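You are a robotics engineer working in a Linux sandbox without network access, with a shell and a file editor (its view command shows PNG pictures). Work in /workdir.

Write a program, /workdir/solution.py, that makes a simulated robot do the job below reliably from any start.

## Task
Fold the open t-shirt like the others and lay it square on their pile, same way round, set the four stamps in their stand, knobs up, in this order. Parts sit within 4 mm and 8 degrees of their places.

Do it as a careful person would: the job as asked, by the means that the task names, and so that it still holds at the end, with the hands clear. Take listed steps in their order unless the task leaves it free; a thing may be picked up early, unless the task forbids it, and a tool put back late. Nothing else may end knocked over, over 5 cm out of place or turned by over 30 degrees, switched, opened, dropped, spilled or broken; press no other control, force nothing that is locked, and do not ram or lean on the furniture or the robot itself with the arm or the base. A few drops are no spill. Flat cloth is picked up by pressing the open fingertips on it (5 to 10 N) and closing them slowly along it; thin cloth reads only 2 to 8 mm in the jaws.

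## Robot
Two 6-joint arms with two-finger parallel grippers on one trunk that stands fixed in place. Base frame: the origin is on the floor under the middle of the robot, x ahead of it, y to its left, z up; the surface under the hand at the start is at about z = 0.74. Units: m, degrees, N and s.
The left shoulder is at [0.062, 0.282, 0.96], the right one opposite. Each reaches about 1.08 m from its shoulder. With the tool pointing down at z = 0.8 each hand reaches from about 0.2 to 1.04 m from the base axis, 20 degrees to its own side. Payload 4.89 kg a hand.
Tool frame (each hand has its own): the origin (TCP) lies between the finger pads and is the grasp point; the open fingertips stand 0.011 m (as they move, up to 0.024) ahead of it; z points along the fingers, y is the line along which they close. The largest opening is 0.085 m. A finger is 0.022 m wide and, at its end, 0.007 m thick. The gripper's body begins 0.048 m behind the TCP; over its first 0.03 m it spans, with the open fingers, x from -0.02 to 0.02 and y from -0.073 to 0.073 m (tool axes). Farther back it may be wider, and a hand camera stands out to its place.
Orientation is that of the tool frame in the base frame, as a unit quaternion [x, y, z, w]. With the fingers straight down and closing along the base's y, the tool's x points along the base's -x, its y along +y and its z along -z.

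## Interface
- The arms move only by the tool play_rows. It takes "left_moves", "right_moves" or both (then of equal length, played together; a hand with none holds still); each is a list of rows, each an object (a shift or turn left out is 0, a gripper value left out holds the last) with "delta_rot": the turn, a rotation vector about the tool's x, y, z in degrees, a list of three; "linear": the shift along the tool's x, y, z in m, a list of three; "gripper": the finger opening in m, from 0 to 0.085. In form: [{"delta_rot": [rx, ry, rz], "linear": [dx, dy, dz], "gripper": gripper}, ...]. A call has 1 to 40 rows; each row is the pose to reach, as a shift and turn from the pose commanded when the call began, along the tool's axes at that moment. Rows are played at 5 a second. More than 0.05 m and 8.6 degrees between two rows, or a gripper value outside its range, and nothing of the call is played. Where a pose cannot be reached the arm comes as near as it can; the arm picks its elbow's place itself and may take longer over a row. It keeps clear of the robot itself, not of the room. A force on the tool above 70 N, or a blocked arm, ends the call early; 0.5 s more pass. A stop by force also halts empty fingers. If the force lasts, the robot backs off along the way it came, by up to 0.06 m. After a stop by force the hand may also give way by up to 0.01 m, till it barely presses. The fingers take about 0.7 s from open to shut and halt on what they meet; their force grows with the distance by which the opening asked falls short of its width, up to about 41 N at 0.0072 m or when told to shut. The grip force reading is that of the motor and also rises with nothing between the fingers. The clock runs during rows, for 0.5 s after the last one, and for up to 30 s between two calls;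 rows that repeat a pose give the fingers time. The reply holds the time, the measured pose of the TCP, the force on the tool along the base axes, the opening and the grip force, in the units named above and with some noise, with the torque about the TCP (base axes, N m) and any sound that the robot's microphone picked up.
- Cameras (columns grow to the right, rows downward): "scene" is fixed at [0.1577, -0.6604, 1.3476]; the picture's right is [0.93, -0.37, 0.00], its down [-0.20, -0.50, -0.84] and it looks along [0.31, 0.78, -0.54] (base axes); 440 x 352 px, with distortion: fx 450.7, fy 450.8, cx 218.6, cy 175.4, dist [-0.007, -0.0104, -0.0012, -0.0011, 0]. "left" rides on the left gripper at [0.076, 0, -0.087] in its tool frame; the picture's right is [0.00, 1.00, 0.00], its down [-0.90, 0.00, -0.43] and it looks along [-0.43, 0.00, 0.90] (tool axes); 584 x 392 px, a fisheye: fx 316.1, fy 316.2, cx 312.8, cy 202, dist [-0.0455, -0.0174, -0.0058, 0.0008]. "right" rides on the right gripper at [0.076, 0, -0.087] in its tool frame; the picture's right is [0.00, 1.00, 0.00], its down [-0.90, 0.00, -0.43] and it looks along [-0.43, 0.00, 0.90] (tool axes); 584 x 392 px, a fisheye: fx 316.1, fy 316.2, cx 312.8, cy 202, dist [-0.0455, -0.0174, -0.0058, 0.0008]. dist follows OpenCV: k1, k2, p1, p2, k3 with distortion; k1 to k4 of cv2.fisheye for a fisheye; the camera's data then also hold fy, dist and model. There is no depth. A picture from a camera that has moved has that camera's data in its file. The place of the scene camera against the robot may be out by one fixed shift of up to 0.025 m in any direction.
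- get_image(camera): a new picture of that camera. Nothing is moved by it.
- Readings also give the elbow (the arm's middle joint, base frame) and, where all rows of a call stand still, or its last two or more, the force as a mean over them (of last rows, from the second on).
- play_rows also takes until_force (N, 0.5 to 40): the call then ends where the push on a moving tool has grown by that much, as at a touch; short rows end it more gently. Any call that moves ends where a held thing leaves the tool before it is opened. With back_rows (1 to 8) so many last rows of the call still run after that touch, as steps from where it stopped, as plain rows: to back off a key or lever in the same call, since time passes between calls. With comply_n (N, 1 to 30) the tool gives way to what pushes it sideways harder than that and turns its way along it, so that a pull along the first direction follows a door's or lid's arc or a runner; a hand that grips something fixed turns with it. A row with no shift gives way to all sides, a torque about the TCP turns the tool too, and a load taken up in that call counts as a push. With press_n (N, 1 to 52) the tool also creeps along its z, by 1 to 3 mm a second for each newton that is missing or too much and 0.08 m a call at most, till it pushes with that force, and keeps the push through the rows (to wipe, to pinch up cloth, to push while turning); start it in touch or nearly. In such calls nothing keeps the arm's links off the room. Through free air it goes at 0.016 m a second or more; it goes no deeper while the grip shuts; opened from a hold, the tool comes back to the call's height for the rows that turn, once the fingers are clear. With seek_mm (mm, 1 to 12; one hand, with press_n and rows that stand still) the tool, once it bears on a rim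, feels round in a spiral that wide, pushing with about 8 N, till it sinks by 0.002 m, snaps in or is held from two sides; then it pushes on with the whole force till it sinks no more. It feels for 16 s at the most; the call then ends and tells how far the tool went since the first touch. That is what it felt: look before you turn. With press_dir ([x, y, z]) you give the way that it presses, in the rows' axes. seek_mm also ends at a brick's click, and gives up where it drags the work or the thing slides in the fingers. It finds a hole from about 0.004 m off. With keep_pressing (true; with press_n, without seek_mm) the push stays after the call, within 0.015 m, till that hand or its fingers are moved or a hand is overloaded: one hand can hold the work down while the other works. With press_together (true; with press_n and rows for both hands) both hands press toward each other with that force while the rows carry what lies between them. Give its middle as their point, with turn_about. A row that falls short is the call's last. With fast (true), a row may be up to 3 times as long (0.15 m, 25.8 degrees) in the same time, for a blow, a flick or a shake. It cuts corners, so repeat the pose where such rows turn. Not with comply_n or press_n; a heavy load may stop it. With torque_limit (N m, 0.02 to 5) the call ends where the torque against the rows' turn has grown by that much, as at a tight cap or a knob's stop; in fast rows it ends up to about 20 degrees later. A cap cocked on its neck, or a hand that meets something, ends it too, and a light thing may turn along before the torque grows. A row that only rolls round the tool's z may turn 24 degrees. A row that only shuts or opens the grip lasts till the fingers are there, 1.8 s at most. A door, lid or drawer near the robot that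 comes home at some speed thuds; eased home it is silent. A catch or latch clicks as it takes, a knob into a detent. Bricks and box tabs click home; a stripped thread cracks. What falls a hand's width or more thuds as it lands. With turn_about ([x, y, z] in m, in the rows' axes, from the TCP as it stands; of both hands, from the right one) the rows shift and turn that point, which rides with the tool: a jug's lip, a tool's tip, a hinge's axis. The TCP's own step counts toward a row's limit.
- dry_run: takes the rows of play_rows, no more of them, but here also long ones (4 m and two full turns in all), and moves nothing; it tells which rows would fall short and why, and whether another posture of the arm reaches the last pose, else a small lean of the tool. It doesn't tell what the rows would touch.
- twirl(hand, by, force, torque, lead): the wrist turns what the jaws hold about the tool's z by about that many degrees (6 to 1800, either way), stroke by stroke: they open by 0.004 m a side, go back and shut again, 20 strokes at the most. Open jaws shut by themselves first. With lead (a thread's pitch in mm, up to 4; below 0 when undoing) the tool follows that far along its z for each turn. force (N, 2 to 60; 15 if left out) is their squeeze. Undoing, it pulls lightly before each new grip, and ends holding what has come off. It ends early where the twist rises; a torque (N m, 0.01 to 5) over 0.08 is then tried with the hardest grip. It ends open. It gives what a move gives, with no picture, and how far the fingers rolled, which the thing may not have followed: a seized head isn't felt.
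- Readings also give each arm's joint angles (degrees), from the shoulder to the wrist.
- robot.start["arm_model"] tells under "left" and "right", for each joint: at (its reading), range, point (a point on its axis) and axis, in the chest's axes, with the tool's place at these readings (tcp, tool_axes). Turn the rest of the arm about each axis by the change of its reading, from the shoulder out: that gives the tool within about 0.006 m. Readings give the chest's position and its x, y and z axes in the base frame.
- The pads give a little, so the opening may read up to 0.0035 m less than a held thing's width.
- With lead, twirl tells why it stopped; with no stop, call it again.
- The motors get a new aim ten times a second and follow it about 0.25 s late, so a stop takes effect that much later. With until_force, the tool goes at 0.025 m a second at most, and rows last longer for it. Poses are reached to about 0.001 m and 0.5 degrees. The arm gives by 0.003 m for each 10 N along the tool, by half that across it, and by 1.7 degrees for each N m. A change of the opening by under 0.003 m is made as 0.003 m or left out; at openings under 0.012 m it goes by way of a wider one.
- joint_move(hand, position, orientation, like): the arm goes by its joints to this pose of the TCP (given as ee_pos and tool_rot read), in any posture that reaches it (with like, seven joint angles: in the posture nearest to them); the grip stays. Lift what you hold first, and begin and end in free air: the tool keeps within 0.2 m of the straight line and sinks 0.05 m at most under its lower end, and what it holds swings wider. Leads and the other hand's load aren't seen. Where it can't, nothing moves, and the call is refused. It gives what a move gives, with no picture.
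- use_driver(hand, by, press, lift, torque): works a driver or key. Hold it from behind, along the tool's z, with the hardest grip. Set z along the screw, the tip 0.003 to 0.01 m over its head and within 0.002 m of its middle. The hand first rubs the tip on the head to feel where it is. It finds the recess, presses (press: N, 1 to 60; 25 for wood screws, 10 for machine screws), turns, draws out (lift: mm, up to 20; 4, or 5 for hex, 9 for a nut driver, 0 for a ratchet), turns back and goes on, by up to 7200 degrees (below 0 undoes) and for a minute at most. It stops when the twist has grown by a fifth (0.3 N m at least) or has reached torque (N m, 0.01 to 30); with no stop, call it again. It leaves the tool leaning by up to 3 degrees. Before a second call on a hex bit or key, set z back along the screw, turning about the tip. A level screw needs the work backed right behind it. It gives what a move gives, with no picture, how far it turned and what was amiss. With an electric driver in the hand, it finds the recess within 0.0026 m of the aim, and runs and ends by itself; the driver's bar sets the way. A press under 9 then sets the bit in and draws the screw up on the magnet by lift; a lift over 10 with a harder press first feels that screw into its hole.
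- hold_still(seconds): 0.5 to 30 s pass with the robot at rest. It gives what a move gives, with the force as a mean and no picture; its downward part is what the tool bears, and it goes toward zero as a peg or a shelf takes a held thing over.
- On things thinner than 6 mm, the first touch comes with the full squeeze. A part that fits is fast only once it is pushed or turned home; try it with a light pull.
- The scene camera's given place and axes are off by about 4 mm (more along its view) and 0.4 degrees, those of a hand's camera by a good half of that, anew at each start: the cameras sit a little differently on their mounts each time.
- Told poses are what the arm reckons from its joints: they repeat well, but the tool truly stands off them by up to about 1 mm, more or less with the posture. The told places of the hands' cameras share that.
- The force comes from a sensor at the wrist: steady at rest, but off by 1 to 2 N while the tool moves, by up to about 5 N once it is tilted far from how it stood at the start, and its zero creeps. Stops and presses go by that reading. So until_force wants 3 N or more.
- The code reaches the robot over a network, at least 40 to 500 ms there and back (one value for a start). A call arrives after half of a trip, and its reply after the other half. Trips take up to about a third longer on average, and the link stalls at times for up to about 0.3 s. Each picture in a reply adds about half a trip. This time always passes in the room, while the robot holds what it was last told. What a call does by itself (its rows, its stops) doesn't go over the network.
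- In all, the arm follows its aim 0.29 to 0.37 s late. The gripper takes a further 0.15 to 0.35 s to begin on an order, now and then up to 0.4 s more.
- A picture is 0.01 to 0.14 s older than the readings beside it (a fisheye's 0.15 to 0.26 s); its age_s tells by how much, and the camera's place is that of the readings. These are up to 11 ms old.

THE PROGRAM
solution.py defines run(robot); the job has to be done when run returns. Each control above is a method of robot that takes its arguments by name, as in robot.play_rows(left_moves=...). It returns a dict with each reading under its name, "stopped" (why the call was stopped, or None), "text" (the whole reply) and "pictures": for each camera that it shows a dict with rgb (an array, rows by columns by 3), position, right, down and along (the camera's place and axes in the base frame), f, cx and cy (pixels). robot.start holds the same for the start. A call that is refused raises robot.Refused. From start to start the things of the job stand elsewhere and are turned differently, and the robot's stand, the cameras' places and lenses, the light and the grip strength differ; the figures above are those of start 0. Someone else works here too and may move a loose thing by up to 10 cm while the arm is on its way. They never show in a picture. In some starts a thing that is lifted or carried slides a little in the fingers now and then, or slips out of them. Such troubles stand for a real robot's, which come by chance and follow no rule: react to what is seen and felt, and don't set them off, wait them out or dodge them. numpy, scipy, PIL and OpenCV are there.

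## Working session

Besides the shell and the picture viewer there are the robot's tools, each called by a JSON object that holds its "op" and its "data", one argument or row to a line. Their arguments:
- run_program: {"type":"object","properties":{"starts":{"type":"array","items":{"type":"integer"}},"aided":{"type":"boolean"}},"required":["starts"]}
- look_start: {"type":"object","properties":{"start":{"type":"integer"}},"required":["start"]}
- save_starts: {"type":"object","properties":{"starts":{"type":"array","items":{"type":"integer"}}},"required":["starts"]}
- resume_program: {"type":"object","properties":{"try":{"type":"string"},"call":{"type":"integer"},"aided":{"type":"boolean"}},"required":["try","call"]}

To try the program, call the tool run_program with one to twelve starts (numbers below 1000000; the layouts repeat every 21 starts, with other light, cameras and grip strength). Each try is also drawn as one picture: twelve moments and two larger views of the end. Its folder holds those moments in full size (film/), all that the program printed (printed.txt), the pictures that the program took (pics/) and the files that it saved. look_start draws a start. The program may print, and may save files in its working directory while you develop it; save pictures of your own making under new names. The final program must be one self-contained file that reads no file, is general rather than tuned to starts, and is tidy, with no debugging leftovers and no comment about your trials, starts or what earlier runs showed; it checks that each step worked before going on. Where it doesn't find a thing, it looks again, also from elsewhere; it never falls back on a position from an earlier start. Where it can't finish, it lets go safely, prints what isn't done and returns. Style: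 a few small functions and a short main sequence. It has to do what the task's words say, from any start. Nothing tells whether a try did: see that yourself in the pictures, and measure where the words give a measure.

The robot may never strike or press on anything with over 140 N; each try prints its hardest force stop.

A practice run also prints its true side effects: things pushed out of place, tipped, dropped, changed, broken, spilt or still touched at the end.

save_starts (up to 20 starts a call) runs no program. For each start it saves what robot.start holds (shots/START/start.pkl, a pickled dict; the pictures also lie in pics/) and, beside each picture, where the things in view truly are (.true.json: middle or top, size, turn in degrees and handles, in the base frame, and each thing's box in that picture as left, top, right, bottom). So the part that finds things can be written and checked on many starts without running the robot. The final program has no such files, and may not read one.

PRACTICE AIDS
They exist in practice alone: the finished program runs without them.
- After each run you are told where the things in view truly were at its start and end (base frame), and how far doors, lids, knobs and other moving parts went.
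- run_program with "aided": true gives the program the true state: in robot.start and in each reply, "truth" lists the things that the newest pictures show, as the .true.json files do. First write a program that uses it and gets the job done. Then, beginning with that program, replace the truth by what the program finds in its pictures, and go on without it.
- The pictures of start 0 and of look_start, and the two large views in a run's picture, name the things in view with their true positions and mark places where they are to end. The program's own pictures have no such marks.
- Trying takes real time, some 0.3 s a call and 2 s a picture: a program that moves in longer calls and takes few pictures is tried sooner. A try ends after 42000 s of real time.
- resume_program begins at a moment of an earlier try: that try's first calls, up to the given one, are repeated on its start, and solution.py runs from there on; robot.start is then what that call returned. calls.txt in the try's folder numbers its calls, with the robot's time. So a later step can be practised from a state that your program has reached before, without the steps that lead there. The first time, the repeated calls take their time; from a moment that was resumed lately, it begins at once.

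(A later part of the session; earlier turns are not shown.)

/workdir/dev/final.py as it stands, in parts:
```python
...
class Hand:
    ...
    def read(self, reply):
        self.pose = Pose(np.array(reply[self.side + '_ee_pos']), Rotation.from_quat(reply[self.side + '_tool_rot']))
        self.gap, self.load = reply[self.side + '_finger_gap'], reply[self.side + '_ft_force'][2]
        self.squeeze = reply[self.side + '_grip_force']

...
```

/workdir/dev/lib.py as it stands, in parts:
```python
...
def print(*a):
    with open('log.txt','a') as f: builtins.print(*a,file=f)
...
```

{"op": "run_program", "data": {
  "starts": [1,3,9,14],
  "aided": true
}}

```text
start 1: the program ran to its end; ended at 317 s after 252 calls; force stops 0; side effects: none; picture: runs/055_start1/film.png
truly, at the start (base frame, m): blue t-shirt middle [0.744, 0.2, 0.742], its own corners (two of the hem, then the upper outer ends) [[0.966, 0.378, 0.742], [0.984, 0.046, 0.742], [0.642, -0.058, 0.743], [0.616, 0.446, 0.743]], the middle of its top edge [0.541, 0.189, 0.742], 100% lying open; round stamp middle [0.914, -0.312, 0.763], turned 148.0 degrees; round stamp middle [0.873, -0.218, 0.763], turned 143.0 degrees; round stamp middle [0.855, -0.135, 0.763], turned 81.0 degrees; round stamp middle [0.78, -0.216, 0.763], turned -12.0 degrees; napkin middle [0.37, 0.21, 0.741], its own corners [[0.206, 0.077, 0.741], [0.502, 0.047, 0.742], [0.528, 0.342, 0.741], [0.242, 0.372, 0.741]], 99% lying open; stamp stand middle [0.685, -0.2, 0.749], turned 90.0 degrees; kit case middle [0.395, -0.16, 0.757], turned -90.0 degrees
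truly, at the end (base frame, m): blue t-shirt middle [0.744, 0.2, 0.742], its own corners (two of the hem, then the upper outer ends) [[0.966, 0.378, 0.742], [0.984, 0.046, 0.742], [0.642, -0.058, 0.743], [0.616, 0.446, 0.743]], the middle of its top edge [0.541, 0.189, 0.742], 100% lying open; round stamp middle [0.685, -0.115, 0.769], turned 166.0 degrees; round stamp middle [0.685, -0.283, 0.769], turned 142.0 degrees; round stamp middle [0.685, -0.228, 0.769], turned -13.0 degrees; round stamp middle [0.685, -0.172, 0.769], turned 85.0 degrees; blue indigo pot middle [0.425, 0.495, 0.766], turned -90.0 degrees; red madder pot middle [0.387, 0.575, 0.766], turned -90.0 degrees; square resist block middle [0.462, 0.575, 0.758], turned -73.0 degrees; hexagonal resist block middle [0.5, 0.495, 0.758], turned -73.0 degrees; triangular resist block middle [0.356, 0.497, 0.758], turned -73.0 degrees; purple logwood pot middle [0.312, 0.575, 0.766], turned -90.0 degrees; yellow weld pot middle [0.275, 0.495, 0.766], turned -90.0 degrees; folded blue t-shirt middle [0.746, 0.638, 0.771], turned 108.0 degrees; folded blue t-shirt middle [0.748, 0.631, 0.75], turned 105.0 degrees
seated 0 upright [ 0.064 -0.168] -20 ('tilt', 0, [-1.0, -0.0])
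   harness grip True 46
seated 0 upright [-0.02  -0.186] -14 ('tilt', 0, [-1.0, 0.0])
seated 1 upright [-0.018 -0.094] -16 ('tilt', 0, [0.0, 0.0])
   harness grip True 46
seated 1 fallen [ 0.072 -0.167] -92 ('tilt', 91, [-8.0, 21.0])
   harness grip True -45
seated 1 upturned [ 0.068 -0.169] 90 None
seated 1 fallen [ 0.086 -0.093] 1 ('tilt', 111, [-10.0, -1.0])
seated 1 upright [ 0.026 -0.174] -17 ('tilt', 0, [0.0, -0.0])
seated 2 fallen [-0.01  -0.091] -88 ('tilt', 91, [-6.0, 20.0])
seated 2 upright [ 0.068 -0.185] -20 ('tilt', 0, [0.0, 0.0])
seated 3 upright [-0.114 -0.226] -7 ('tilt', 0, [-1.0, 1.0])

start 3: the program ran to its end; ended at 339 s after 254 calls; force stops 0; side effects: none; picture: runs/055_start3/film.png
truly, at the start (base frame, m): blue t-shirt middle [0.744, 0.25, 0.742], its own corners (two of the hem, then the upper outer ends) [[0.966, 0.428, 0.742], [0.984, 0.096, 0.742], [0.642, -0.008, 0.743], [0.616, 0.496, 0.743]], the middle of its top edge [0.541, 0.239, 0.742], 100% lying open; round stamp middle [0.789, 0.005, 0.763], turned -69.0 degrees; round stamp middle [0.901, -0.16, 0.763], turned -62.0 degrees; round stamp middle [0.863, 0.042, 0.763], turned -89.0 degrees; round stamp middle [0.83, -0.077, 0.763], turned 30.0 degrees; stamp stand middle [0.685, -0.15, 0.749], turned 90.0 degrees; napkin middle [0.37, 0.26, 0.741], its own corners [[0.206, 0.127, 0.741], [0.502, 0.097, 0.742], [0.528, 0.392, 0.741], [0.242, 0.422, 0.741]], 99% lying open; hexagonal resist block middle [0.5, 0.545, 0.758], turned -73.0 degrees; blue indigo pot middle [0.425, 0.545, 0.766], turned -90.0 degrees; kit case middle [0.395, -0.11, 0.757], turned -90.0 degrees; triangular resist block middle [0.356, 0.547, 0.758], turned -73.0 degrees
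truly, at the end (base frame, m): blue t-shirt middle [0.744, 0.25, 0.742], its own corners (two of the hem, then the upper outer ends) [[0.966, 0.428, 0.742], [0.984, 0.096, 0.742], [0.642, -0.008, 0.743], [0.616, 0.496, 0.743]], the middle of its top edge [0.541, 0.239, 0.742], 100% lying open; round stamp middle [0.685, -0.123, 0.769], turned 13.0 degrees; round stamp middle [0.685, -0.236, 0.769], turned -63.0 degrees; round stamp middle [0.685, -0.179, 0.769], turned -97.0 degrees; round stamp middle [0.686, -0.067, 0.769], turned -49.0 degrees; blue indigo pot middle [0.425, 0.545, 0.766], turned -90.0 degrees; hexagonal resist block middle [0.5, 0.545, 0.758], turned -73.0 degrees; red madder pot middle [0.387, 0.625, 0.766], turned -90.0 degrees; square resist block middle [0.462, 0.625, 0.758], turned -73.0 degrees; triangular resist block middle [0.356, 0.547, 0.758], turned -73.0 degrees; purple logwood pot middle [0.312, 0.625, 0.766], turned -90.0 degrees; yellow weld pot middle [0.275, 0.545, 0.766], turned -90.0 degrees; napkin middle [0.37, 0.26, 0.741], its own corners [[0.206, 0.127, 0.741], [0.502, 0.097, 0.742], [0.528, 0.392, 0.741], [0.242, 0.422, 0.741]], 99% lying open
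seated 0 upright [ 0.072 -0.145] -24 ('tilt', 0, [1.0, -2.0])
   harness grip True 46
seated 0 upright [-0.011 -0.216] -17 ('tilt', 0, [1.0, -2.0])
seated 1 upright [ 0.154 -0.103] -30 ('tilt', 0, [0.0, -2.0])
   harness grip True 46
seated 1 upright [ 0.191 -0.178] -30 ('tilt', 0, [1.0, -1.0])
seated 2 fallen [ 0.079 -0.142] -92 ('tilt', 91, [-7.0, 19.0])
   harness grip True -45
seated 2 upturned [ 0.074 -0.146] 90 ('tilt', 180, [1.0, 0.0])
seated 2 fallen [ 0.16 -0.1 ] -91 ('tilt', 91, [-10.0, 17.0])
seated 2 upright [ 0.056 -0.185] -22 ('tilt', 0, [1.0, -1.0])
seated 3 fallen [-0.083 -0.116] 2 ('tilt', 111, [-9.0, -3.0])
seated 3 upright [ 0.07  -0.164] -23 ('tilt', 0, [0.0, -1.0])

start 9: the program ran to its end; ended at 341 s after 290 calls; force stops 0; side effects: none; picture: runs/055_start9/film.png
truly, at the start (base frame, m): blue t-shirt middle [0.744, 0.25, 0.742], its own corners (two of the hem, then the upper outer ends) [[0.966, 0.428, 0.742], [0.984, 0.096, 0.742], [0.642, -0.008, 0.743], [0.616, 0.496, 0.743]], the middle of its top edge [0.541, 0.239, 0.742], 100% lying open; round stamp middle [0.874, 0.031, 0.763], turned -140.0 degrees; round stamp middle [0.849, -0.147, 0.763], turned 6.0 degrees; round stamp middle [0.84, -0.058, 0.763], turned 106.0 degrees; round stamp middle [0.955, -0.162, 0.763], turned -105.0 degrees; kit case middle [0.395, -0.11, 0.757], turned -90.0 degrees; stamp stand middle [0.685, -0.15, 0.749], turned 90.0 degrees; hexagonal resist block middle [0.5, 0.545, 0.758], turned -73.0 degrees; blue indigo pot middle [0.425, 0.545, 0.766], turned -90.0 degrees; folded blue t-shirt middle [0.776, 0.655, 0.771], turned 98.0 degrees
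truly, at the end (base frame, m): blue t-shirt middle [0.744, 0.25, 0.742], its own corners (two of the hem, then the upper outer ends) [[0.966, 0.428, 0.742], [0.984, 0.096, 0.742], [0.642, -0.008, 0.743], [0.616, 0.496, 0.743]], the middle of its top edge [0.541, 0.239, 0.742], 100% lying open; round stamp middle [0.684, -0.178, 0.769], turned -45.0 degrees; round stamp middle [0.686, -0.067, 0.769], turned -69.0 degrees; round stamp middle [0.685, -0.233, 0.769], turned 98.0 degrees; round stamp middle [0.686, -0.121, 0.769], turned -95.0 degrees; blue indigo pot middle [0.425, 0.545, 0.766], turned -90.0 degrees; hexagonal resist block middle [0.5, 0.545, 0.758], turned -73.0 degrees; red madder pot middle [0.387, 0.625, 0.766], turned -90.0 degrees; square resist block middle [0.462, 0.625, 0.758], turned -73.0 degrees; triangular resist block middle [0.356, 0.547, 0.758], turned -73.0 degrees; purple logwood pot middle [0.312, 0.625, 0.766], turned -90.0 degrees; yellow weld pot middle [0.275, 0.545, 0.766], turned -90.0 degrees; napkin middle [0.37, 0.26, 0.741], its own corners [[0.206, 0.127, 0.741], [0.502, 0.097, 0.742], [0.528, 0.392, 0.741], [0.242, 0.422, 0.741]], 99% lying open; folded blue t-shirt middle [0.776, 0.655, 0.771], turned 98.0 degrees
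seated 0 upright [ 0.004 -0.164] -19 ('tilt', 0, [-1.0, -1.0])
   harness grip True 46
seated 0 upright [ 0.094 -0.156] -25 ('tilt', 0, [0.0, -0.0])
seated 1 upright [ 0.182 -0.189] -29 ('tilt', 0, [-1.0, 0.0])
   harness grip True 46
seated 1 fallen [ 0.007 -0.154] -87 ('tilt', 91, [-9.0, 17.0])
   harness grip True -45
seated 1 fallen [ 0.192 -0.187] -86 ('tilt', 91, [-9.0, 18.0])
seated 1 upright [ 0.067 -0.094] -25 ('tilt', 0, [-0.0, -0.0])
seated 2 upright [-0.01  -0.269] -16 ('tilt', 0, [-1.0, -0.0])
seated 3 upturned [-0.001 -0.157] 90 ('tilt', 180, [1.0, -2.0])
seated 3 fallen [ 0.068 -0.094] 3 ('tilt', 91, [-17.0, -11.0])
seated 3 upright [-0.083 -0.084] -15 ('tilt', 0, [-0.0, 0.0])

start 14: the program ran to its end; ended at 457 s after 347 calls; force stops 0; side effects: none; picture: runs/055_start14/film.png
truly, at the start (base frame, m): blue t-shirt middle [0.744, 0.25, 0.742], its own corners (two of the hem, then the upper outer ends) [[0.966, 0.428, 0.742], [0.984, 0.096, 0.742], [0.642, -0.008, 0.743], [0.616, 0.496, 0.743]], the middle of its top edge [0.541, 0.239, 0.742], 100% lying open; round stamp middle [0.831, 0.015, 0.763], turned 92.0 degrees; round stamp middle [0.949, -0.202, 0.763], turned -81.0 degrees; round stamp middle [0.773, -0.263, 0.763], turned 153.0 degrees; round stamp middle [0.817, -0.178, 0.763], turned -119.0 degrees; kit case middle [0.395, -0.11, 0.757], turned -90.0 degrees; napkin middle [0.37, 0.26, 0.741], its own corners [[0.206, 0.127, 0.741], [0.502, 0.097, 0.742], [0.528, 0.392, 0.741], [0.242, 0.422, 0.741]], 99% lying open; stamp stand middle [0.685, -0.15, 0.749], turned 90.0 degrees
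truly, at the end (base frame, m): blue t-shirt middle [0.744, 0.25, 0.742], its own corners (two of the hem, then the upper outer ends) [[0.966, 0.428, 0.742], [0.984, 0.096, 0.742], [0.642, -0.008, 0.743], [0.616, 0.496, 0.743]], the middle of its top edge [0.541, 0.239, 0.742], 100% lying open; round stamp middle [0.685, -0.179, 0.769], turned -10.0 degrees; round stamp middle [0.686, -0.067, 0.769], turned -68.0 degrees; round stamp middle [0.685, -0.235, 0.769], turned 155.0 degrees; round stamp middle [0.685, -0.123, 0.769], turned -37.0 degrees; blue indigo pot middle [0.425, 0.545, 0.766], turned -90.0 degrees; hexagonal resist block middle [0.5, 0.545, 0.758], turned -73.0 degrees; red madder pot middle [0.387, 0.625, 0.766], turned -90.0 degrees; square resist block middle [0.462, 0.625, 0.758], turned -73.0 degrees; triangular resist block middle [0.356, 0.547, 0.758], turned -73.0 degrees; purple logwood pot middle [0.312, 0.625, 0.766], turned -90.0 degrees; yellow weld pot middle [0.275, 0.545, 0.766], turned -90.0 degrees; napkin middle [0.37, 0.26, 0.741], its own corners [[0.206, 0.127, 0.741], [0.502, 0.097, 0.742], [0.528, 0.392, 0.741], [0.242, 0.422, 0.741]], 99% lying open; folded blue t-shirt middle [0.759, 0.678, 0.771], turned 112.0 degrees
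seated 0 upright [-0.03  -0.134] -18 ('tilt', 0, [-1.0, -0.0])
   harness grip True 46
seated 0 upright [-0.115 -0.09 ] -12 ('tilt', 0, [-1.0, -0.0])
seated 1 upright [ 0.163 -0.149] -29 ('tilt', 0, [-0.0, -0.0])
   harness grip True 46
seated 1 fallen [ 0.166 -0.141] -90 ('tilt', 91, [-14.0, 15.0])
   harness grip True -45
seated 1 upturned [ 0.16  -0.144] 90 ('tilt', 180, [-3.0, -3.0])
seated 1 fallen [ 0.065 -0.19 ] -3 ('tilt', 111, [-14.0, -4.0])
seated 1 fallen [ 0.057 -0.124] 0 ('tilt', 111, [-12.0, -2.0])
seated 1 fallen [-0.077 -0.102] -3 ('tilt', 111, [-12.0, 0.0])
seated 1 upright [ 0.077 -0.18 ] -24 ('tilt', 0, [-0.0, -0.0])
seated 2 upright [-0.055 -0.266] -14 ('tilt', 0, [-1.0, -1.0])
seated 2 fallen [-0.018 -0.136] -90 ('tilt', 91, [-8.0, 21.0])
seated 2 upright [ 0.082 -0.191] -24 ('tilt', 0, [-0.0, -1.0])
seated 3 upright [-0.064 -0.265] -13 ('tilt', 0, [-1.0, -1.0])
```

```bash
cd /workdir; cp dev/final.py solution.py; awk 'length>120' solution.py; grep -n "print(" solution.py; python3 -m pyflakes solution.py 2>/dev/null; python3 - <<'E'
import re
s=open('solution.py').read()
names=set(re.findall(r'^([A-Z_]+) = ',s,re.M))|set(re.findall(r'def (\w+)',s))
print([n for n in names if len(re.findall(r'\b'+n+r'\b',s))<2])
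E
sed -n '/^def rescue_grips/,/^def lower_stamp/p' solution.py; wc -l solution.py; ls runs | sed 's/.*start//' | sort -n | uniq | tr '\n' ' ' | tail -c 200
```

```text
889:            print(f'Not done: {job}; {trouble}.')
['run']
def rescue_grips(hand, stand, stamp, stance):
    """Pose, width and lean of grips on a stamp that is not upright on the table: by its knob, or by its foot,
    across it where the fingers have room, else by its faces."""
    if stance == 'perched':
        yield in_reach(hand, stamp.origin, 0.035, closing_yaw(hand, stamp.origin, stand.heading + 90)), KNOB_WIDTH, 0
    fingers = stamp.at([(-0.004, -0.04), (-0.004, 0.04), (-0.01, 0)])
    if stance == 'upturned' or stance == 'fallen' and off_stand(stand, fingers).min() > 0.02:
        ahead = azimuth(stamp.origin - hand.base)
        yaw, height = ahead + np.clip(wrap(stamp.heading - ahead), -160, 160), 0.008 if stance == 'fallen' else 0.02
        yield in_reach(hand, stamp.at((-0.004, 0)), height, yaw, -TILT * unit(stamp.heading)), 2 * STAMP_RADIUS, TILT
    if stance == 'fallen':
        foot = stamp.at((0.003, 0))
        yield in_reach(hand, foot, 0.03, closing_yaw(hand, foot, stamp.heading)), FOOT_THICKNESS, 0


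def stand_up(hand, stand, stamp, stance, spot):
    """Brings such a stamp to the spot, where it comes to stand, or at least to lie with room round it."""
    for pose, width, lean in rescue_grips(hand, stand, stamp, stance):
        if grip_stamp(hand, pose, width):
            put_down(hand, spot, lean)
            return


def lower_stamp(hand, hold, hole):
891 solution.py
151 152 153 154 155 156 157 158 159 160 161 162 163 164 165 166 167 168 169 170 171 172 173 174 175 176 177 178 179 180 181 182 183 184 185 186 187 188 189 190 191 192 193 194 195 196 197 198 208 209 
```

{"op": "run_program", "data": {
  "starts": [199,200,201,202,203,204,205,206,207,210,211,212]
}}

```text
start 199: the program ran to its end; ended at 389 s after 333 calls; force stops 0; side effects: none; picture: runs/056_start199/film.png
truly, at the start (base frame, m): blue t-shirt middle [0.744, 0.15, 0.742], its own corners (two of the hem, then the upper outer ends) [[0.966, 0.328, 0.742], [0.984, -0.004, 0.742], [0.642, -0.108, 0.743], [0.616, 0.396, 0.743]], the middle of its top edge [0.541, 0.139, 0.742], 100% lying open; round stamp middle [0.923, -0.159, 0.763], turned -152.0 degrees; round stamp middle [0.882, -0.236, 0.763], turned -1.0 degrees; round stamp middle [0.799, -0.254, 0.763], turned 110.0 degrees; round stamp middle [0.907, -0.369, 0.763], turned 155.0 degrees; stamp stand middle [0.685, -0.25, 0.749], turned 90.0 degrees; napkin middle [0.37, 0.16, 0.741], its own corners [[0.206, 0.027, 0.741], [0.502, -0.003, 0.742], [0.528, 0.292, 0.741], [0.242, 0.322, 0.741]], 99% lying open; kit case middle [0.395, -0.21, 0.757], turned -90.0 degrees; hexagonal resist block middle [0.5, 0.445, 0.758], turned -73.0 degrees; blue indigo pot middle [0.425, 0.445, 0.766], turned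 -90.0 degrees
truly, at the end (base frame, m): blue t-shirt middle [0.796, 0.586, 0.793], its own corners (two of the hem, then the upper outer ends) [[0.818, 0.528, 0.791], [0.858, 0.583, 0.784], [0.766, 0.545, 0.795], [0.798, 0.64, 0.783]], the middle of its top edge [0.678, 0.616, 0.783], 27% lying open; round stamp middle [0.685, -0.222, 0.769], turned -151.0 degrees; round stamp middle [0.686, -0.277, 0.769], turned -1.0 degrees; round stamp middle [0.685, -0.334, 0.769], turned 106.0 degrees; round stamp middle [0.685, -0.165, 0.769], turned 174.0 degrees; red madder pot middle [0.387, 0.525, 0.766], turned -90.0 degrees; square resist block middle [0.462, 0.525, 0.758], turned -73.0 degrees; blue indigo pot middle [0.425, 0.445, 0.766], turned -90.0 degrees; hexagonal resist block middle [0.5, 0.445, 0.758], turned -73.0 degrees; folded blue t-shirt middle [0.784, 0.588, 0.771], turned 74.0 degrees; kit case middle [0.395, -0.21, 0.757], turned -90.0 degrees

start 200: the program ran to its end; ended at 344 s after 298 calls; force stops 0; side effects: none; picture: runs/056_start200/film.png
truly, at the start (base frame, m): blue t-shirt middle [0.506, -0.25, 0.742], its own corners (two of the hem, then the upper outer ends) [[0.283, -0.428, 0.742], [0.266, -0.096, 0.742], [0.608, 0.008, 0.743], [0.634, -0.496, 0.743]], the middle of its top edge [0.709, -0.239, 0.742], 100% lying open; round stamp middle [0.33, 0.267, 0.763], turned 78.0 degrees; round stamp middle [0.392, 0.081, 0.763], turned 101.0 degrees; round stamp middle [0.371, 0.16, 0.763], turned -15.0 degrees; round stamp middle [0.44, 0.239, 0.763], turned -103.0 degrees; stamp stand middle [0.565, 0.15, 0.749], turned -90.0 degrees; napkin middle [0.88, -0.26, 0.741], its own corners [[1.044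, -0.128, 0.741], [0.748, -0.097, 0.742], [0.722, -0.392, 0.741], [1.008, -0.422, 0.741]], 99% lying open; kit case middle [0.855, 0.11, 0.757], turned 90.0 degrees
truly, at the end (base frame, m): blue t-shirt middle [0.509, -0.643, 0.794], its own corners (two of the hem, then the upper outer ends) [[0.491, -0.592, 0.793], [0.461, -0.639, 0.794], [0.524, -0.654, 0.786], [0.518, -0.738, 0.787]], the middle of its top edge [0.633, -0.675, 0.782], 25% lying open; round stamp middle [0.565, 0.122, 0.769], turned 76.0 degrees; round stamp middle [0.565, 0.065, 0.769], turned 111.0 degrees; round stamp middle [0.565, 0.178, 0.769], turned -1.0 degrees; round stamp middle [0.565, 0.233, 0.769], turned -98.0 degrees; folded blue t-shirt middle [0.524, -0.636, 0.771], turned -109.0 degrees; folded blue t-shirt middle [0.522, -0.631, 0.75], turned -111.0 degrees; hexagonal resist block middle [0.75, -0.545, 0.758], turned 107.0 degrees

start 201: the program ran to its end; ended at 430 s after 324 calls; force stops 0; side effects: none; picture: runs/056_start201/film.png
truly, at the start (base frame, m): blue t-shirt middle [0.744, 0.1, 0.742], its own corners (two of the hem, then the upper outer ends) [[0.966, 0.278, 0.742], [0.984, -0.054, 0.742], [0.642, -0.158, 0.743], [0.616, 0.346, 0.743]], the middle of its top edge [0.541, 0.089, 0.742], 100% lying open; round stamp middle [0.898, -0.223, 0.763], turned -108.0 degrees; round stamp middle [0.89, -0.414, 0.763], turned -129.0 degrees; round stamp middle [0.798, -0.305, 0.763], turned 95.0 degrees; round stamp middle [0.908, -0.316, 0.763], turned -147.0 degrees; napkin middle [0.37, 0.11, 0.741], its own corners [[0.206, -0.023, 0.741], [0.502, -0.053, 0.742], [0.528, 0.242, 0.741], [0.242, 0.272, 0.741]], 99% lying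 open; kit case middle [0.395, -0.26, 0.757], turned -90.0 degrees; stamp stand middle [0.685, -0.3, 0.749], turned 90.0 degrees; hexagonal resist block middle [0.5, 0.395, 0.758], turned -73.0 degrees; blue indigo pot middle [0.425, 0.395, 0.766], turned -90.0 degrees; triangular resist block middle [0.356, 0.397, 0.758], turned -73.0 degrees
truly, at the end (base frame, m): blue t-shirt middle [0.817, 0.511, 0.792], its own corners (two of the hem, then the upper outer ends) [[0.848, 0.453, 0.791], [0.877, 0.523, 0.786], [0.782, 0.466, 0.787], [0.795, 0.546, 0.782]], the middle of its top edge [0.696, 0.526, 0.783], 29% lying open; round stamp middle [0.685, -0.328, 0.769], turned -112.0 degrees; round stamp middle [0.686, -0.216, 0.769], turned -112.0 degrees; round stamp middle [0.686, -0.272, 0.769], turned 99.0 degrees; round stamp middle [0.685, -0.384, 0.769], turned -150.0 degrees; red madder pot middle [0.387, 0.475, 0.766], turned -90.0 degrees; square resist block middle [0.462, 0.475, 0.758], turned -73.0 degrees; purple logwood pot middle [0.312, 0.475, 0.766], turned -90.0 degrees; blue indigo pot middle [0.425, 0.395, 0.766], turned -90.0 degrees; hexagonal resist block middle [0.5, 0.395, 0.758], turned -73.0 degrees; triangular resist block middle [0.356, 0.397, 0.758], turned -73.0 degrees; yellow weld pot middle [0.275, 0.395, 0.766], turned -90.0 degrees; kit case middle [0.395, -0.26, 0.757], turned -90.0 degrees

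start 202: the program ran to its end; ended at 382 s after 327 calls; force stops 0; side effects: none; picture: runs/056_start202/film.png
truly, at the start (base frame, m): blue t-shirt middle [0.744, 0.15, 0.742], its own corners (two of the hem, then the upper outer ends) [[0.966, 0.328, 0.742], [0.984, -0.004, 0.742], [0.642, -0.108, 0.743], [0.616, 0.396, 0.743]], the middle of its top edge [0.541, 0.139, 0.742], 100% lying open; round stamp middle [0.939, -0.249, 0.763], turned 4.0 degrees; round stamp middle [0.769, -0.235, 0.763], turned -69.0 degrees; round stamp middle [0.865, -0.181, 0.763], turned -38.0 degrees; round stamp middle [0.864, -0.294, 0.763], turned -116.0 degrees; stamp stand middle [0.685, -0.25, 0.749], turned 90.0 degrees; napkin middle [0.37, 0.16, 0.741], its own corners [[0.206, 0.027, 0.741], [0.502, -0.003, 0.742], [0.528, 0.292, 0.741], [0.242, 0.322, 0.741]], 99% lying open; kit case middle [0.395, -0.21, 0.757], turned -90.0 degrees; hexagonal resist block middle [0.5, 0.445, 0.758], turned -73.0 degrees; blue indigo pot middle [0.425, 0.445, 0.766], turned -90.0 degrees
truly, at the end (base frame, m): blue t-shirt middle [0.711, 0.584, 0.795], its own corners (two of the hem, then the upper outer ends) [[0.756, 0.556, 0.791], [0.756, 0.625, 0.793], [0.694, 0.574, 0.786], [0.668, 0.646, 0.783]], the middle of its top edge [0.603, 0.538, 0.781], 24% lying open; round stamp middle [0.685, -0.277, 0.769], turned 6.0 degrees; round stamp middle [0.686, -0.222, 0.769], turned -66.0 degrees; round stamp middle [0.685, -0.334, 0.769], turned -47.0 degrees; round stamp middle [0.685, -0.166, 0.769], turned -102.0 degrees; red madder pot middle [0.387, 0.525, 0.766], turned -90.0 degrees; square resist block middle [0.462, 0.525, 0.758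], turned -73.0 degrees; blue indigo pot middle [0.425, 0.445, 0.766], turned -90.0 degrees; purple logwood pot middle [0.312, 0.525, 0.766], turned -90.0 degrees; hexagonal resist block middle [0.5, 0.445, 0.758], turned -73.0 degrees; triangular resist block middle [0.356, 0.447, 0.758], turned -73.0 degrees; folded blue t-shirt middle [0.707, 0.592, 0.771], turned 105.0 degrees; folded blue t-shirt middle [0.708, 0.583, 0.75], turned 102.0 degrees; kit case middle [0.395, -0.21, 0.757], turned -90.0 degrees

start 203: the program ran to its end; ended at 624 s after 402 calls; force stops 0; side effects: none; picture: runs/056_start203/film.png
truly, at the start (base frame, m): blue t-shirt middle [0.744, 0.25, 0.742], its own corners (two of the hem, then the upper outer ends) [[0.966, 0.428, 0.742], [0.984, 0.096, 0.742], [0.642, -0.008, 0.743], [0.616, 0.496, 0.743]], the middle of its top edge [0.541, 0.239, 0.742], 100% lying open; round stamp middle [0.831, 0.015, 0.763], turned 92.0 degrees; round stamp middle [0.949, -0.202, 0.763], turned -81.0 degrees; round stamp middle [0.773, -0.263, 0.763], turned 153.0 degrees; round stamp middle [0.817, -0.178, 0.763], turned -119.0 degrees; stamp stand middle [0.685, -0.15, 0.749], turned 90.0 degrees; hexagonal resist block middle [0.5, 0.545, 0.758], turned -73.0 degrees; napkin middle [0.37, 0.26, 0.741], its own corners [[0.206, 0.127, 0.741], [0.502, 0.097, 0.742], [0.528, 0.392, 0.741], [0.242, 0.422, 0.741]], 99% lying open; blue indigo pot middle [0.425, 0.545, 0.766], turned -90.0 degrees; kit case middle [0.395, -0.11, 0.757], turned -90.0 degrees; folded blue t-shirt middle [0.759, 0.678, 0.771], turned 112.0 degrees
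truly, at the end (base frame, m): blue t-shirt middle [0.764, 0.683, 0.793], its own corners (two of the hem, then the upper outer ends) [[0.816, 0.637, 0.791], [0.814, 0.716, 0.783], [0.754, 0.632, 0.789], [0.711, 0.706, 0.782]], the middle of its top edge [0.656, 0.634, 0.782], 28% lying open; round stamp middle [0.685, -0.179, 0.769], turned 84.0 degrees; round stamp middle [0.684, -0.068, 0.769], turned -124.0 degrees; round stamp middle [0.684, -0.124, 0.769], turned 167.0 degrees; round stamp middle [0.685, -0.236, 0.769], turned -123.0 degrees; blue indigo pot middle [0.425, 0.545, 0.766], turned -90.0 degrees; hexagonal resist block middle [0.5, 0.545, 0.758], turned -73.0 degrees; red madder pot middle [0.387, 0.625, 0.766], turned -90.0 degrees; square resist block middle [0.462, 0.625, 0.758], turned -73.0 degrees; triangular resist block middle [0.356, 0.547, 0.758], turned -73.0 degrees; purple logwood pot middle [0.312, 0.625, 0.766], turned -90.0 degrees; yellow weld pot middle [0.275, 0.545, 0.766], turned -90.0 degrees; napkin middle [0.37, 0.26, 0.741], its own corners [[0.206, 0.127, 0.741], [0.502, 0.097, 0.742], [0.528, 0.392, 0.741], [0.242, 0.422, 0.741]], 99% lying open; folded blue t-shirt middle [0.759, 0.678, 0.771], turned 112.0 degrees

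start 204: the program ran to its end; ended at 432 s after 317 calls; force stops 0; side effects: none; picture: runs/056_start204/film.png
truly, at the start (base frame, m): blue t-shirt middle [0.506, -0.25, 0.742], its own corners (two of the hem, then the upper outer ends) [[0.284, -0.428, 0.742], [0.266, -0.096, 0.742], [0.608, 0.008, 0.743], [0.634, -0.496, 0.743]], the middle of its top edge [0.709, -0.239, 0.742], 100% lying open; round stamp middle [0.313, 0.146, 0.763], turned -69.0 degrees; round stamp middle [0.37, -0.056, 0.763], turned -96.0 degrees; round stamp middle [0.464, 0.097, 0.763], turned -91.0 degrees; round stamp middle [0.392, 0.231, 0.763], turned -26.0 degrees; stamp stand middle [0.565, 0.15, 0.749], turned -90.0 degrees; kit case middle [0.855, 0.11, 0.757], turned 90.0 degrees
truly, at the end (base frame, m): blue t-shirt middle [0.436, -0.651, 0.793], its own corners (two of the hem, then the upper outer ends) [[0.372, -0.64, 0.791], [0.4, -0.692, 0.786], [0.425, -0.604, 0.792], [0.481, -0.657, 0.782]], the middle of its top edge [0.537, -0.584, 0.783], 28% lying open; round stamp middle [0.566, 0.178, 0.769], turned -47.0 degrees; round stamp middle [0.566, 0.121, 0.769], turned -70.0 degrees; round stamp middle [0.565, 0.066, 0.769], turned -87.0 degrees; round stamp middle [0.566, 0.234, 0.769], turned -23.0 degrees; folded blue t-shirt middle [0.446, -0.641, 0.771], turned -60.0 degrees; folded blue t-shirt middle [0.442, -0.642, 0.75], turned -63.0 degrees; hexagonal resist block middle [0.75, -0.545, 0.758], turned 107.0 degrees

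start 205: the program ran to its end; ended at 368 s after 284 calls; force stops 0; side effects: none; picture: runs/056_start205/film.png
truly, at the start (base frame, m): blue t-shirt middle [0.506, -0.25, 0.742], its own corners (two of the hem, then the upper outer ends) [[0.283, -0.428, 0.742], [0.266, -0.096, 0.742], [0.608, 0.008, 0.743], [0.634, -0.496, 0.743]], the middle of its top edge [0.709, -0.239, 0.742], 100% lying open; round stamp middle [0.378, 0.078, 0.763], turned 64.0 degrees; round stamp middle [0.417, -0.041, 0.763], turned -125.0 degrees; round stamp middle [0.303, 0.134, 0.763], turned 171.0 degrees; round stamp middle [0.469, 0.26, 0.763], turned 121.0 degrees; stamp stand middle [0.565, 0.15, 0.749], turned -90.0 degrees; kit case middle [0.855, 0.11, 0.757], turned 90.0 degrees
truly, at the end (base frame, m): blue t-shirt middle [0.499, -0.668, 0.794], its own corners (two of the hem, then the upper outer ends) [[0.444, -0.653, 0.791], [0.463, -0.715, 0.783], [0.498, -0.609, 0.792], [0.542, -0.687, 0.782]], the middle of its top edge [0.598, -0.6, 0.783], 28% lying open; round stamp middle [0.564, 0.065, 0.769], turned 75.0 degrees; round stamp middle [0.565, 0.121, 0.769], turned -103.0 degrees; round stamp middle [0.565, 0.233, 0.769], turned -159.0 degrees; round stamp middle [0.565, 0.176, 0.769], turned 116.0 degrees; folded blue t-shirt middle [0.51, -0.657, 0.771], turned -58.0 degrees; folded blue t-shirt middle [0.505, -0.659, 0.75], turned -61.0 degrees; hexagonal resist block middle [0.75, -0.545, 0.758], turned 107.0 degrees

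start 206: the program ran to its end; ended at 462 s after 347 calls; force stops 0; side effects: none; picture: runs/056_start206/film.png
truly, at the start (base frame, m): blue t-shirt middle [0.744, 0.25, 0.742], its own corners (two of the hem, then the upper outer ends) [[0.966, 0.428, 0.742], [0.984, 0.096, 0.742], [0.642, -0.008, 0.743], [0.616, 0.496, 0.743]], the middle of its top edge [0.541, 0.239, 0.742], 100% lying open; round stamp middle [0.871, -0.106, 0.763], turned 81.0 degrees; round stamp middle [0.946, -0.071, 0.763], turned -66.0 degrees; round stamp middle [0.923, -0.187, 0.763], turned -144.0 degrees; round stamp middle [0.842, -0.003, 0.763], turned 104.0 degrees; kit case middle [0.395, -0.11, 0.757], turned -90.0 degrees; stamp stand middle [0.685, -0.15, 0.749], turned 90.0 degrees; hexagonal resist block middle [0.5, 0.545, 0.758], turned -73.0 degrees; napkin middle [0.37, 0.26, 0.741], its own corners [[0.206, 0.127, 0.741], [0.502, 0.097, 0.742], [0.528, 0.392, 0.741], [0.242, 0.422, 0.741]], 99% lying open; blue indigo pot middle [0.425, 0.545, 0.766], turned -90.0 degrees
truly, at the end (base frame, m): blue t-shirt middle [0.794, 0.645, 0.793], its own corners (two of the hem, then the upper outer ends) [[0.83, 0.578, 0.797], [0.845, 0.662, 0.785], [0.754, 0.607, 0.787], [0.766, 0.676, 0.782]], the middle of its top edge [0.676, 0.678, 0.783], 29% lying open; round stamp middle [0.684, -0.234, 0.769], turned 76.0 degrees; round stamp middle [0.684, -0.178, 0.769], turned -66.0 degrees; round stamp middle [0.684, -0.066, 0.769], turned -130.0 degrees; round stamp middle [0.684, -0.122, 0.769], turned 102.0 degrees; blue indigo pot middle [0.425, 0.545, 0.766], turned -90.0 degrees; hexagonal resist block middle [0.5, 0.545, 0.758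], turned -73.0 degrees; red madder pot middle [0.387, 0.625, 0.766], turned -90.0 degrees; square resist block middle [0.462, 0.625, 0.758], turned -73.0 degrees; triangular resist block middle [0.356, 0.547, 0.758], turned -73.0 degrees; purple logwood pot middle [0.312, 0.625, 0.766], turned -90.0 degrees; yellow weld pot middle [0.275, 0.545, 0.766], turned -90.0 degrees; napkin middle [0.37, 0.26, 0.741], its own corners [[0.206, 0.127, 0.741], [0.502, 0.097, 0.742], [0.528, 0.392, 0.741], [0.242, 0.422, 0.741]], 99% lying open; folded blue t-shirt middle [0.777, 0.65, 0.771], turned 77.0 degrees

start 207: the program ran to its end; ended at 570 s after 603 calls; force stops 0; side effects: none; picture: runs/056_start207/film.png
truly, at the start (base frame, m): blue t-shirt middle [0.806, -0.25, 0.742], its own corners (two of the hem, then the upper outer ends) [[0.583, -0.428, 0.742], [0.566, -0.096, 0.742], [0.908, 0.008, 0.743], [0.934, -0.496, 0.743]], the middle of its top edge [1.009, -0.239, 0.742], 100% lying open; round stamp middle [0.771, 0.147, 0.763], turned -76.0 degrees; round stamp middle [0.657, 0.232, 0.763], turned -23.0 degrees; round stamp middle [0.722, 0.048, 0.763], turned -4.0 degrees; round stamp middle [0.6, 0.093, 0.763], turned -89.0 degrees; stamp stand middle [0.865, 0.15, 0.749], turned -90.0 degrees
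truly, at the end (base frame, m): blue t-shirt middle [0.829, -0.655, 0.794], its own corners (two of the hem, then the upper outer ends) [[0.77, -0.626, 0.791], [0.799, -0.71, 0.789], [0.837, -0.602, 0.795], [0.881, -0.692, 0.783]], the middle of its top edge [0.928, -0.592, 0.783], 26% lying open; round stamp middle [0.865, 0.124, 0.769], turned -75.0 degrees; round stamp middle [0.864, 0.179, 0.769], turned -26.0 degrees; round stamp middle [0.865, 0.068, 0.769], turned 1.0 degrees; round stamp middle [0.865, 0.236, 0.769], turned -71.0 degrees

start 210: the program ran to its end; ended at 356 s after 294 calls; force stops 0; side effects: none; picture: runs/056_start210/film.png
truly, at the start (base frame, m): blue t-shirt middle [0.506, -0.25, 0.742], its own corners (two of the hem, then the upper outer ends) [[0.283, -0.428, 0.742], [0.266, -0.096, 0.742], [0.608, 0.008, 0.743], [0.634, -0.496, 0.743]], the middle of its top edge [0.709, -0.239, 0.742], 100% lying open; round stamp middle [0.33, 0.109, 0.763], turned 72.0 degrees; round stamp middle [0.319, 0.242, 0.763], turned 2.0 degrees; round stamp middle [0.407, -0.052, 0.763], turned -17.0 degrees; round stamp middle [0.457, 0.216, 0.763], turned 17.0 degrees; stamp stand middle [0.565, 0.15, 0.749], turned -90.0 degrees; kit case middle [0.855, 0.11, 0.757], turned 90.0 degrees; napkin middle [0.88, -0.26, 0.741], its own corners [[1.044, -0.128, 0.741], [0.748, -0.097, 0.742], [0.722, -0.392, 0.741], [1.008, -0.422, 0.741]], 99% lying open
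truly, at the end (base frame, m): blue t-shirt middle [0.455, -0.617, 0.793], its own corners (two of the hem, then the upper outer ends) [[0.425, -0.558, 0.79], [0.403, -0.626, 0.786], [0.494, -0.57, 0.787], [0.481, -0.633, 0.782]], the middle of its top edge [0.575, -0.644, 0.783], 28% lying open; round stamp middle [0.566, 0.234, 0.769], turned 101.0 degrees; round stamp middle [0.565, 0.178, 0.769], turned 11.0 degrees; round stamp middle [0.565, 0.066, 0.769], turned 1.0 degrees; round stamp middle [0.566, 0.121, 0.769], turned 13.0 degrees; folded blue t-shirt middle [0.466, -0.622, 0.771], turned -98.0 degrees; folded blue t-shirt middle [0.464, -0.624, 0.75], turned -100.0 degrees; hexagonal resist block middle [0.75, -0.545, 0.758], turned 107.0 degrees

start 211: the program ran to its end; ended at 357 s after 297 calls; force stops 0; side effects: none; picture: runs/056_start211/film.png
truly, at the start (base frame, m): blue t-shirt middle [0.744, 0.2, 0.742], its own corners (two of the hem, then the upper outer ends) [[0.966, 0.378, 0.742], [0.984, 0.046, 0.742], [0.642, -0.058, 0.743], [0.616, 0.446, 0.743]], the middle of its top edge [0.541, 0.189, 0.742], 100% lying open; round stamp middle [0.914, -0.312, 0.763], turned 148.0 degrees; round stamp middle [0.873, -0.218, 0.763], turned 143.0 degrees; round stamp middle [0.855, -0.135, 0.763], turned 81.0 degrees; round stamp middle [0.78, -0.216, 0.763], turned -12.0 degrees; stamp stand middle [0.685, -0.2, 0.749], turned 90.0 degrees; kit case middle [0.395, -0.16, 0.757], turned -90.0 degrees; napkin middle [0.37, 0.21, 0.741], its own corners [[0.206, 0.077, 0.741], [0.502, 0.047, 0.742], [0.528, 0.342, 0.741], [0.242, 0.372, 0.741]], 99% lying open; hexagonal resist block middle [0.5, 0.495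, 0.758], turned -73.0 degrees; blue indigo pot middle [0.425, 0.495, 0.766], turned -90.0 degrees
truly, at the end (base frame, m): blue t-shirt middle [0.76, 0.63, 0.793], its own corners (two of the hem, then the upper outer ends) [[0.8, 0.591, 0.791], [0.8, 0.662, 0.786], [0.75, 0.584, 0.788], [0.709, 0.638, 0.782]], the middle of its top edge [0.646, 0.594, 0.783], 28% lying open; round stamp middle [0.685, -0.116, 0.769], turned 166.0 degrees; round stamp middle [0.686, -0.172, 0.769], turned 151.0 degrees; round stamp middle [0.685, -0.228, 0.769], turned 78.0 degrees; round stamp middle [0.685, -0.284, 0.769], turned -15.0 degrees; blue indigo pot middle [0.425, 0.495, 0.766], turned -90.0 degrees; red madder pot middle [0.387, 0.575, 0.766], turned -90.0 degrees; square resist block middle [0.462, 0.575, 0.758], turned -73.0 degrees; hexagonal resist block middle [0.5, 0.495, 0.758], turned -73.0 degrees; triangular resist block middle [0.356, 0.497, 0.758], turned -73.0 degrees; purple logwood pot middle [0.312, 0.575, 0.766], turned -90.0 degrees; yellow weld pot middle [0.275, 0.495, 0.766], turned -90.0 degrees; folded blue t-shirt middle [0.746, 0.638, 0.771], turned 108.0 degrees; folded blue t-shirt middle [0.748, 0.631, 0.75], turned 105.0 degrees

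start 212: the program ran to its end; ended at 472 s after 313 calls; force stops 0; side effects: none; picture: runs/056_start212/film.png
truly, at the start (base frame, m): blue t-shirt middle [0.744, 0.15, 0.742], its own corners (two of the hem, then the upper outer ends) [[0.966, 0.328, 0.742], [0.984, -0.004, 0.742], [0.642, -0.108, 0.743], [0.616, 0.396, 0.743]], the middle of its top edge [0.541, 0.139, 0.742], 100% lying open; round stamp middle [0.922, -0.083, 0.763], turned -154.0 degrees; round stamp middle [0.78, -0.139, 0.763], turned 20.0 degrees; round stamp middle [0.857, -0.17, 0.763], turned -144.0 degrees; round stamp middle [0.873, -0.365, 0.763], turned 126.0 degrees; kit case middle [0.395, -0.21, 0.757], turned -90.0 degrees; stamp stand middle [0.685, -0.25, 0.749], turned 90.0 degrees; napkin middle [0.37, 0.16, 0.741], its own corners [[0.206, 0.027, 0.741], [0.502, -0.003, 0.742], [0.528, 0.292, 0.741], [0.242, 0.322, 0.741]], 99% lying open; hexagonal resist block middle [0.5, 0.445, 0.758], turned -73.0 degrees; blue indigo pot middle [0.425, 0.445, 0.766], turned -90.0 degrees; triangular resist block middle [0.356, 0.447, 0.758], turned -73.0 degrees; square resist block middle [0.462, 0.525, 0.758], turned -73.0 degrees; folded blue t-shirt middle [0.739, 0.531, 0.771], turned 77.0 degrees
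truly, at the end (base frame, m): blue t-shirt middle [0.752, 0.542, 0.795], its own corners (two of the hem, then the upper outer ends) [[0.788, 0.49, 0.791], [0.808, 0.559, 0.795], [0.711, 0.501, 0.796], [0.732, 0.607, 0.782]], the middle of its top edge [0.635, 0.555, 0.783], 25% lying open; round stamp middle [0.685, -0.223, 0.769], turned -157.0 degrees; round stamp middle [0.686, -0.279, 0.769], turned 11.0 degrees; round stamp middle [0.686, -0.335, 0.769], turned -153.0 degrees; round stamp middle [0.686, -0.166, 0.769], turned 143.0 degrees; red madder pot middle [0.387, 0.525, 0.766], turned -90.0 degrees; square resist block middle [0.462, 0.525, 0.758], turned -73.0 degrees; blue indigo pot middle [0.425, 0.445, 0.766], turned -90.0 degrees; purple logwood pot middle [0.312, 0.525, 0.766], turned -90.0 degrees; hexagonal resist block middle [0.5, 0.445, 0.758], turned -73.0 degrees; triangular resist block middle [0.356, 0.447, 0.758], turned -73.0 degrees; yellow weld pot middle [0.275, 0.445, 0.766], turned -90.0 degrees; folded blue t-shirt middle [0.739, 0.531, 0.771], turned 77.0 degrees; folded blue t-shirt middle [0.741, 0.53, 0.75], turned 75.0 degrees; kit case middle [0.395, -0.21, 0.757], turned -90.0 degrees
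```

```bash
cd /workdir; cp solution.py dev/final_056.py; python3 dev/fv.py 056 199 200 201 202 203 204; for s in 199 200 201 202 203 204 205 206 207 210 211 212; do echo -n "$s: "; cat runs/056_start$s/printed.txt | head -3; echo; done
```

```text
199 looks 3 u -110..124 v -95..88 print v +4 turn -0.5
200 looks 3 u -116..119 v -99..87 print v +2 turn -1.6
201 looks 3 u -109..115 v -104..87 print v -14 turn +0.4
202 looks 4 u -103..123 v -88..88 
203 looks 3 u -100..123 v -93..96 print v -3 turn +2.3
204 looks 3 u -113..117 v -94..91 print v -6 turn +2.3
199: 
200: 
201: 
202: 
203: 
204: 
205: 
206: 
207: 
210: 
211: 
212: 
```

View /workdir/out/m.png

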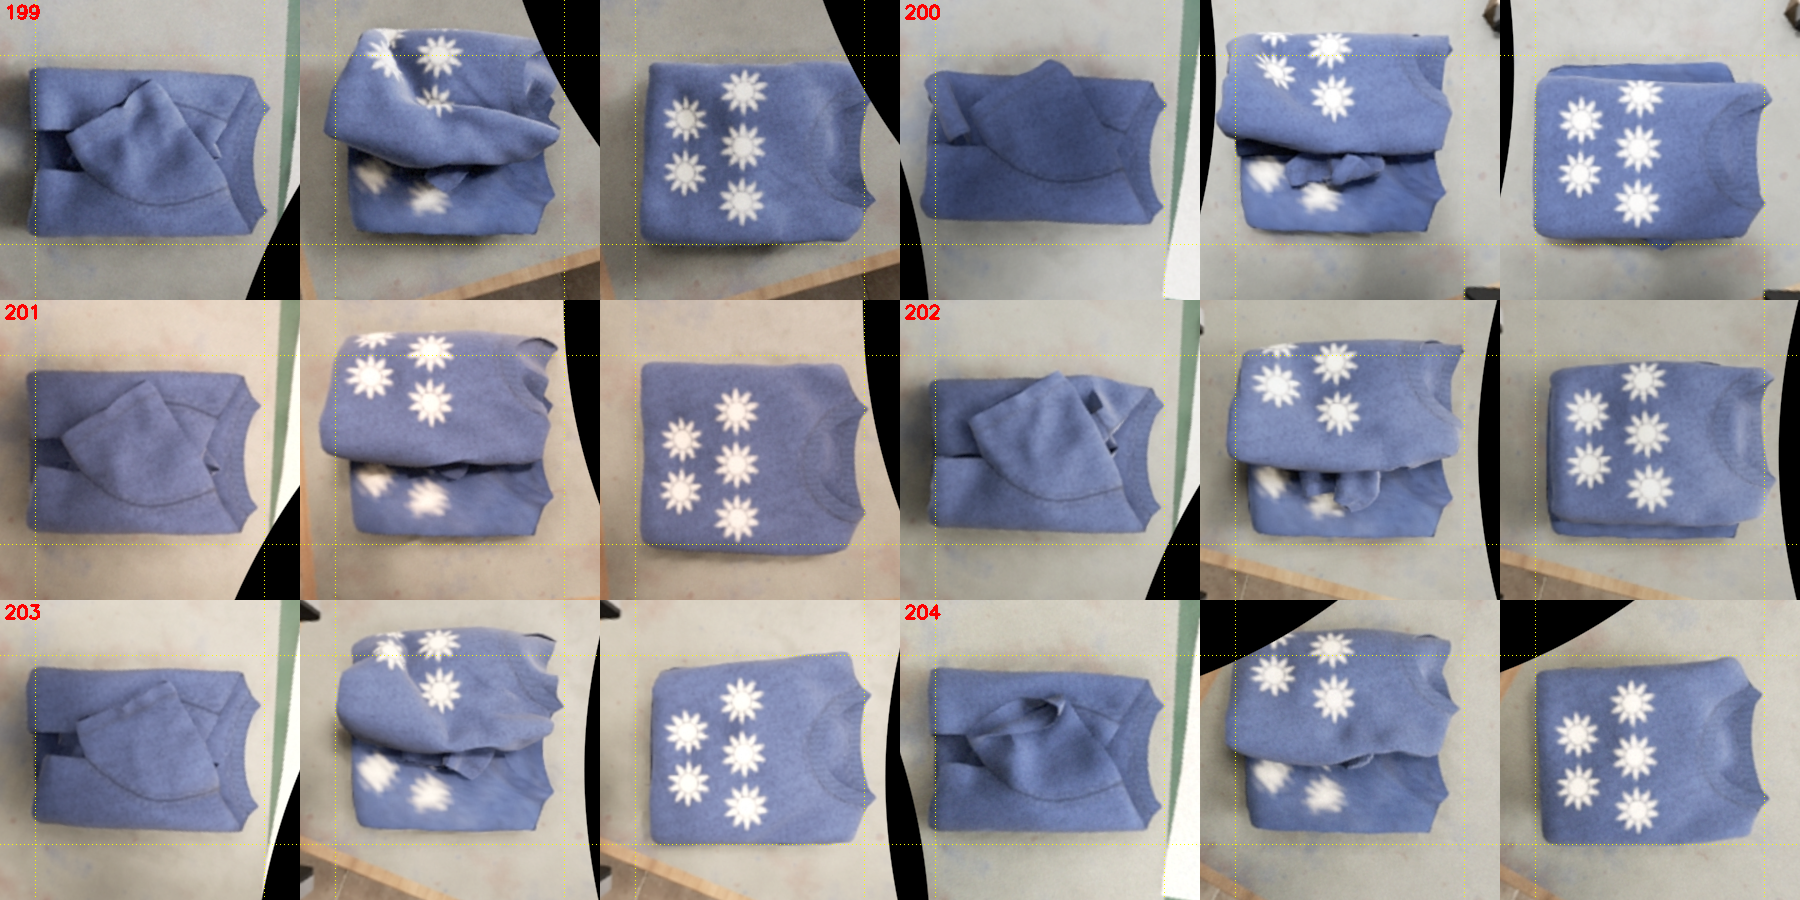

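```bash
cd /workdir; python3 dev/fv.py 056 205 206 207 210 211 212
```

```text
205 looks 3 u -112..111 v -98..91 print v -6 turn +1.9
206 looks 3 u -114..117 v -93..99 print v +2 turn -0.6
207 looks 3 u -109..114 v -103..88 print v -3 turn +3.2
210 looks 3 u -106..120 v -90..101 print v -3 turn -0.3
211 looks 3 u -108..117 v -82..102 print v +14 turn -0.2
212 looks 3 u -106..120 v -96..86 print v -7 turn +3.8
```

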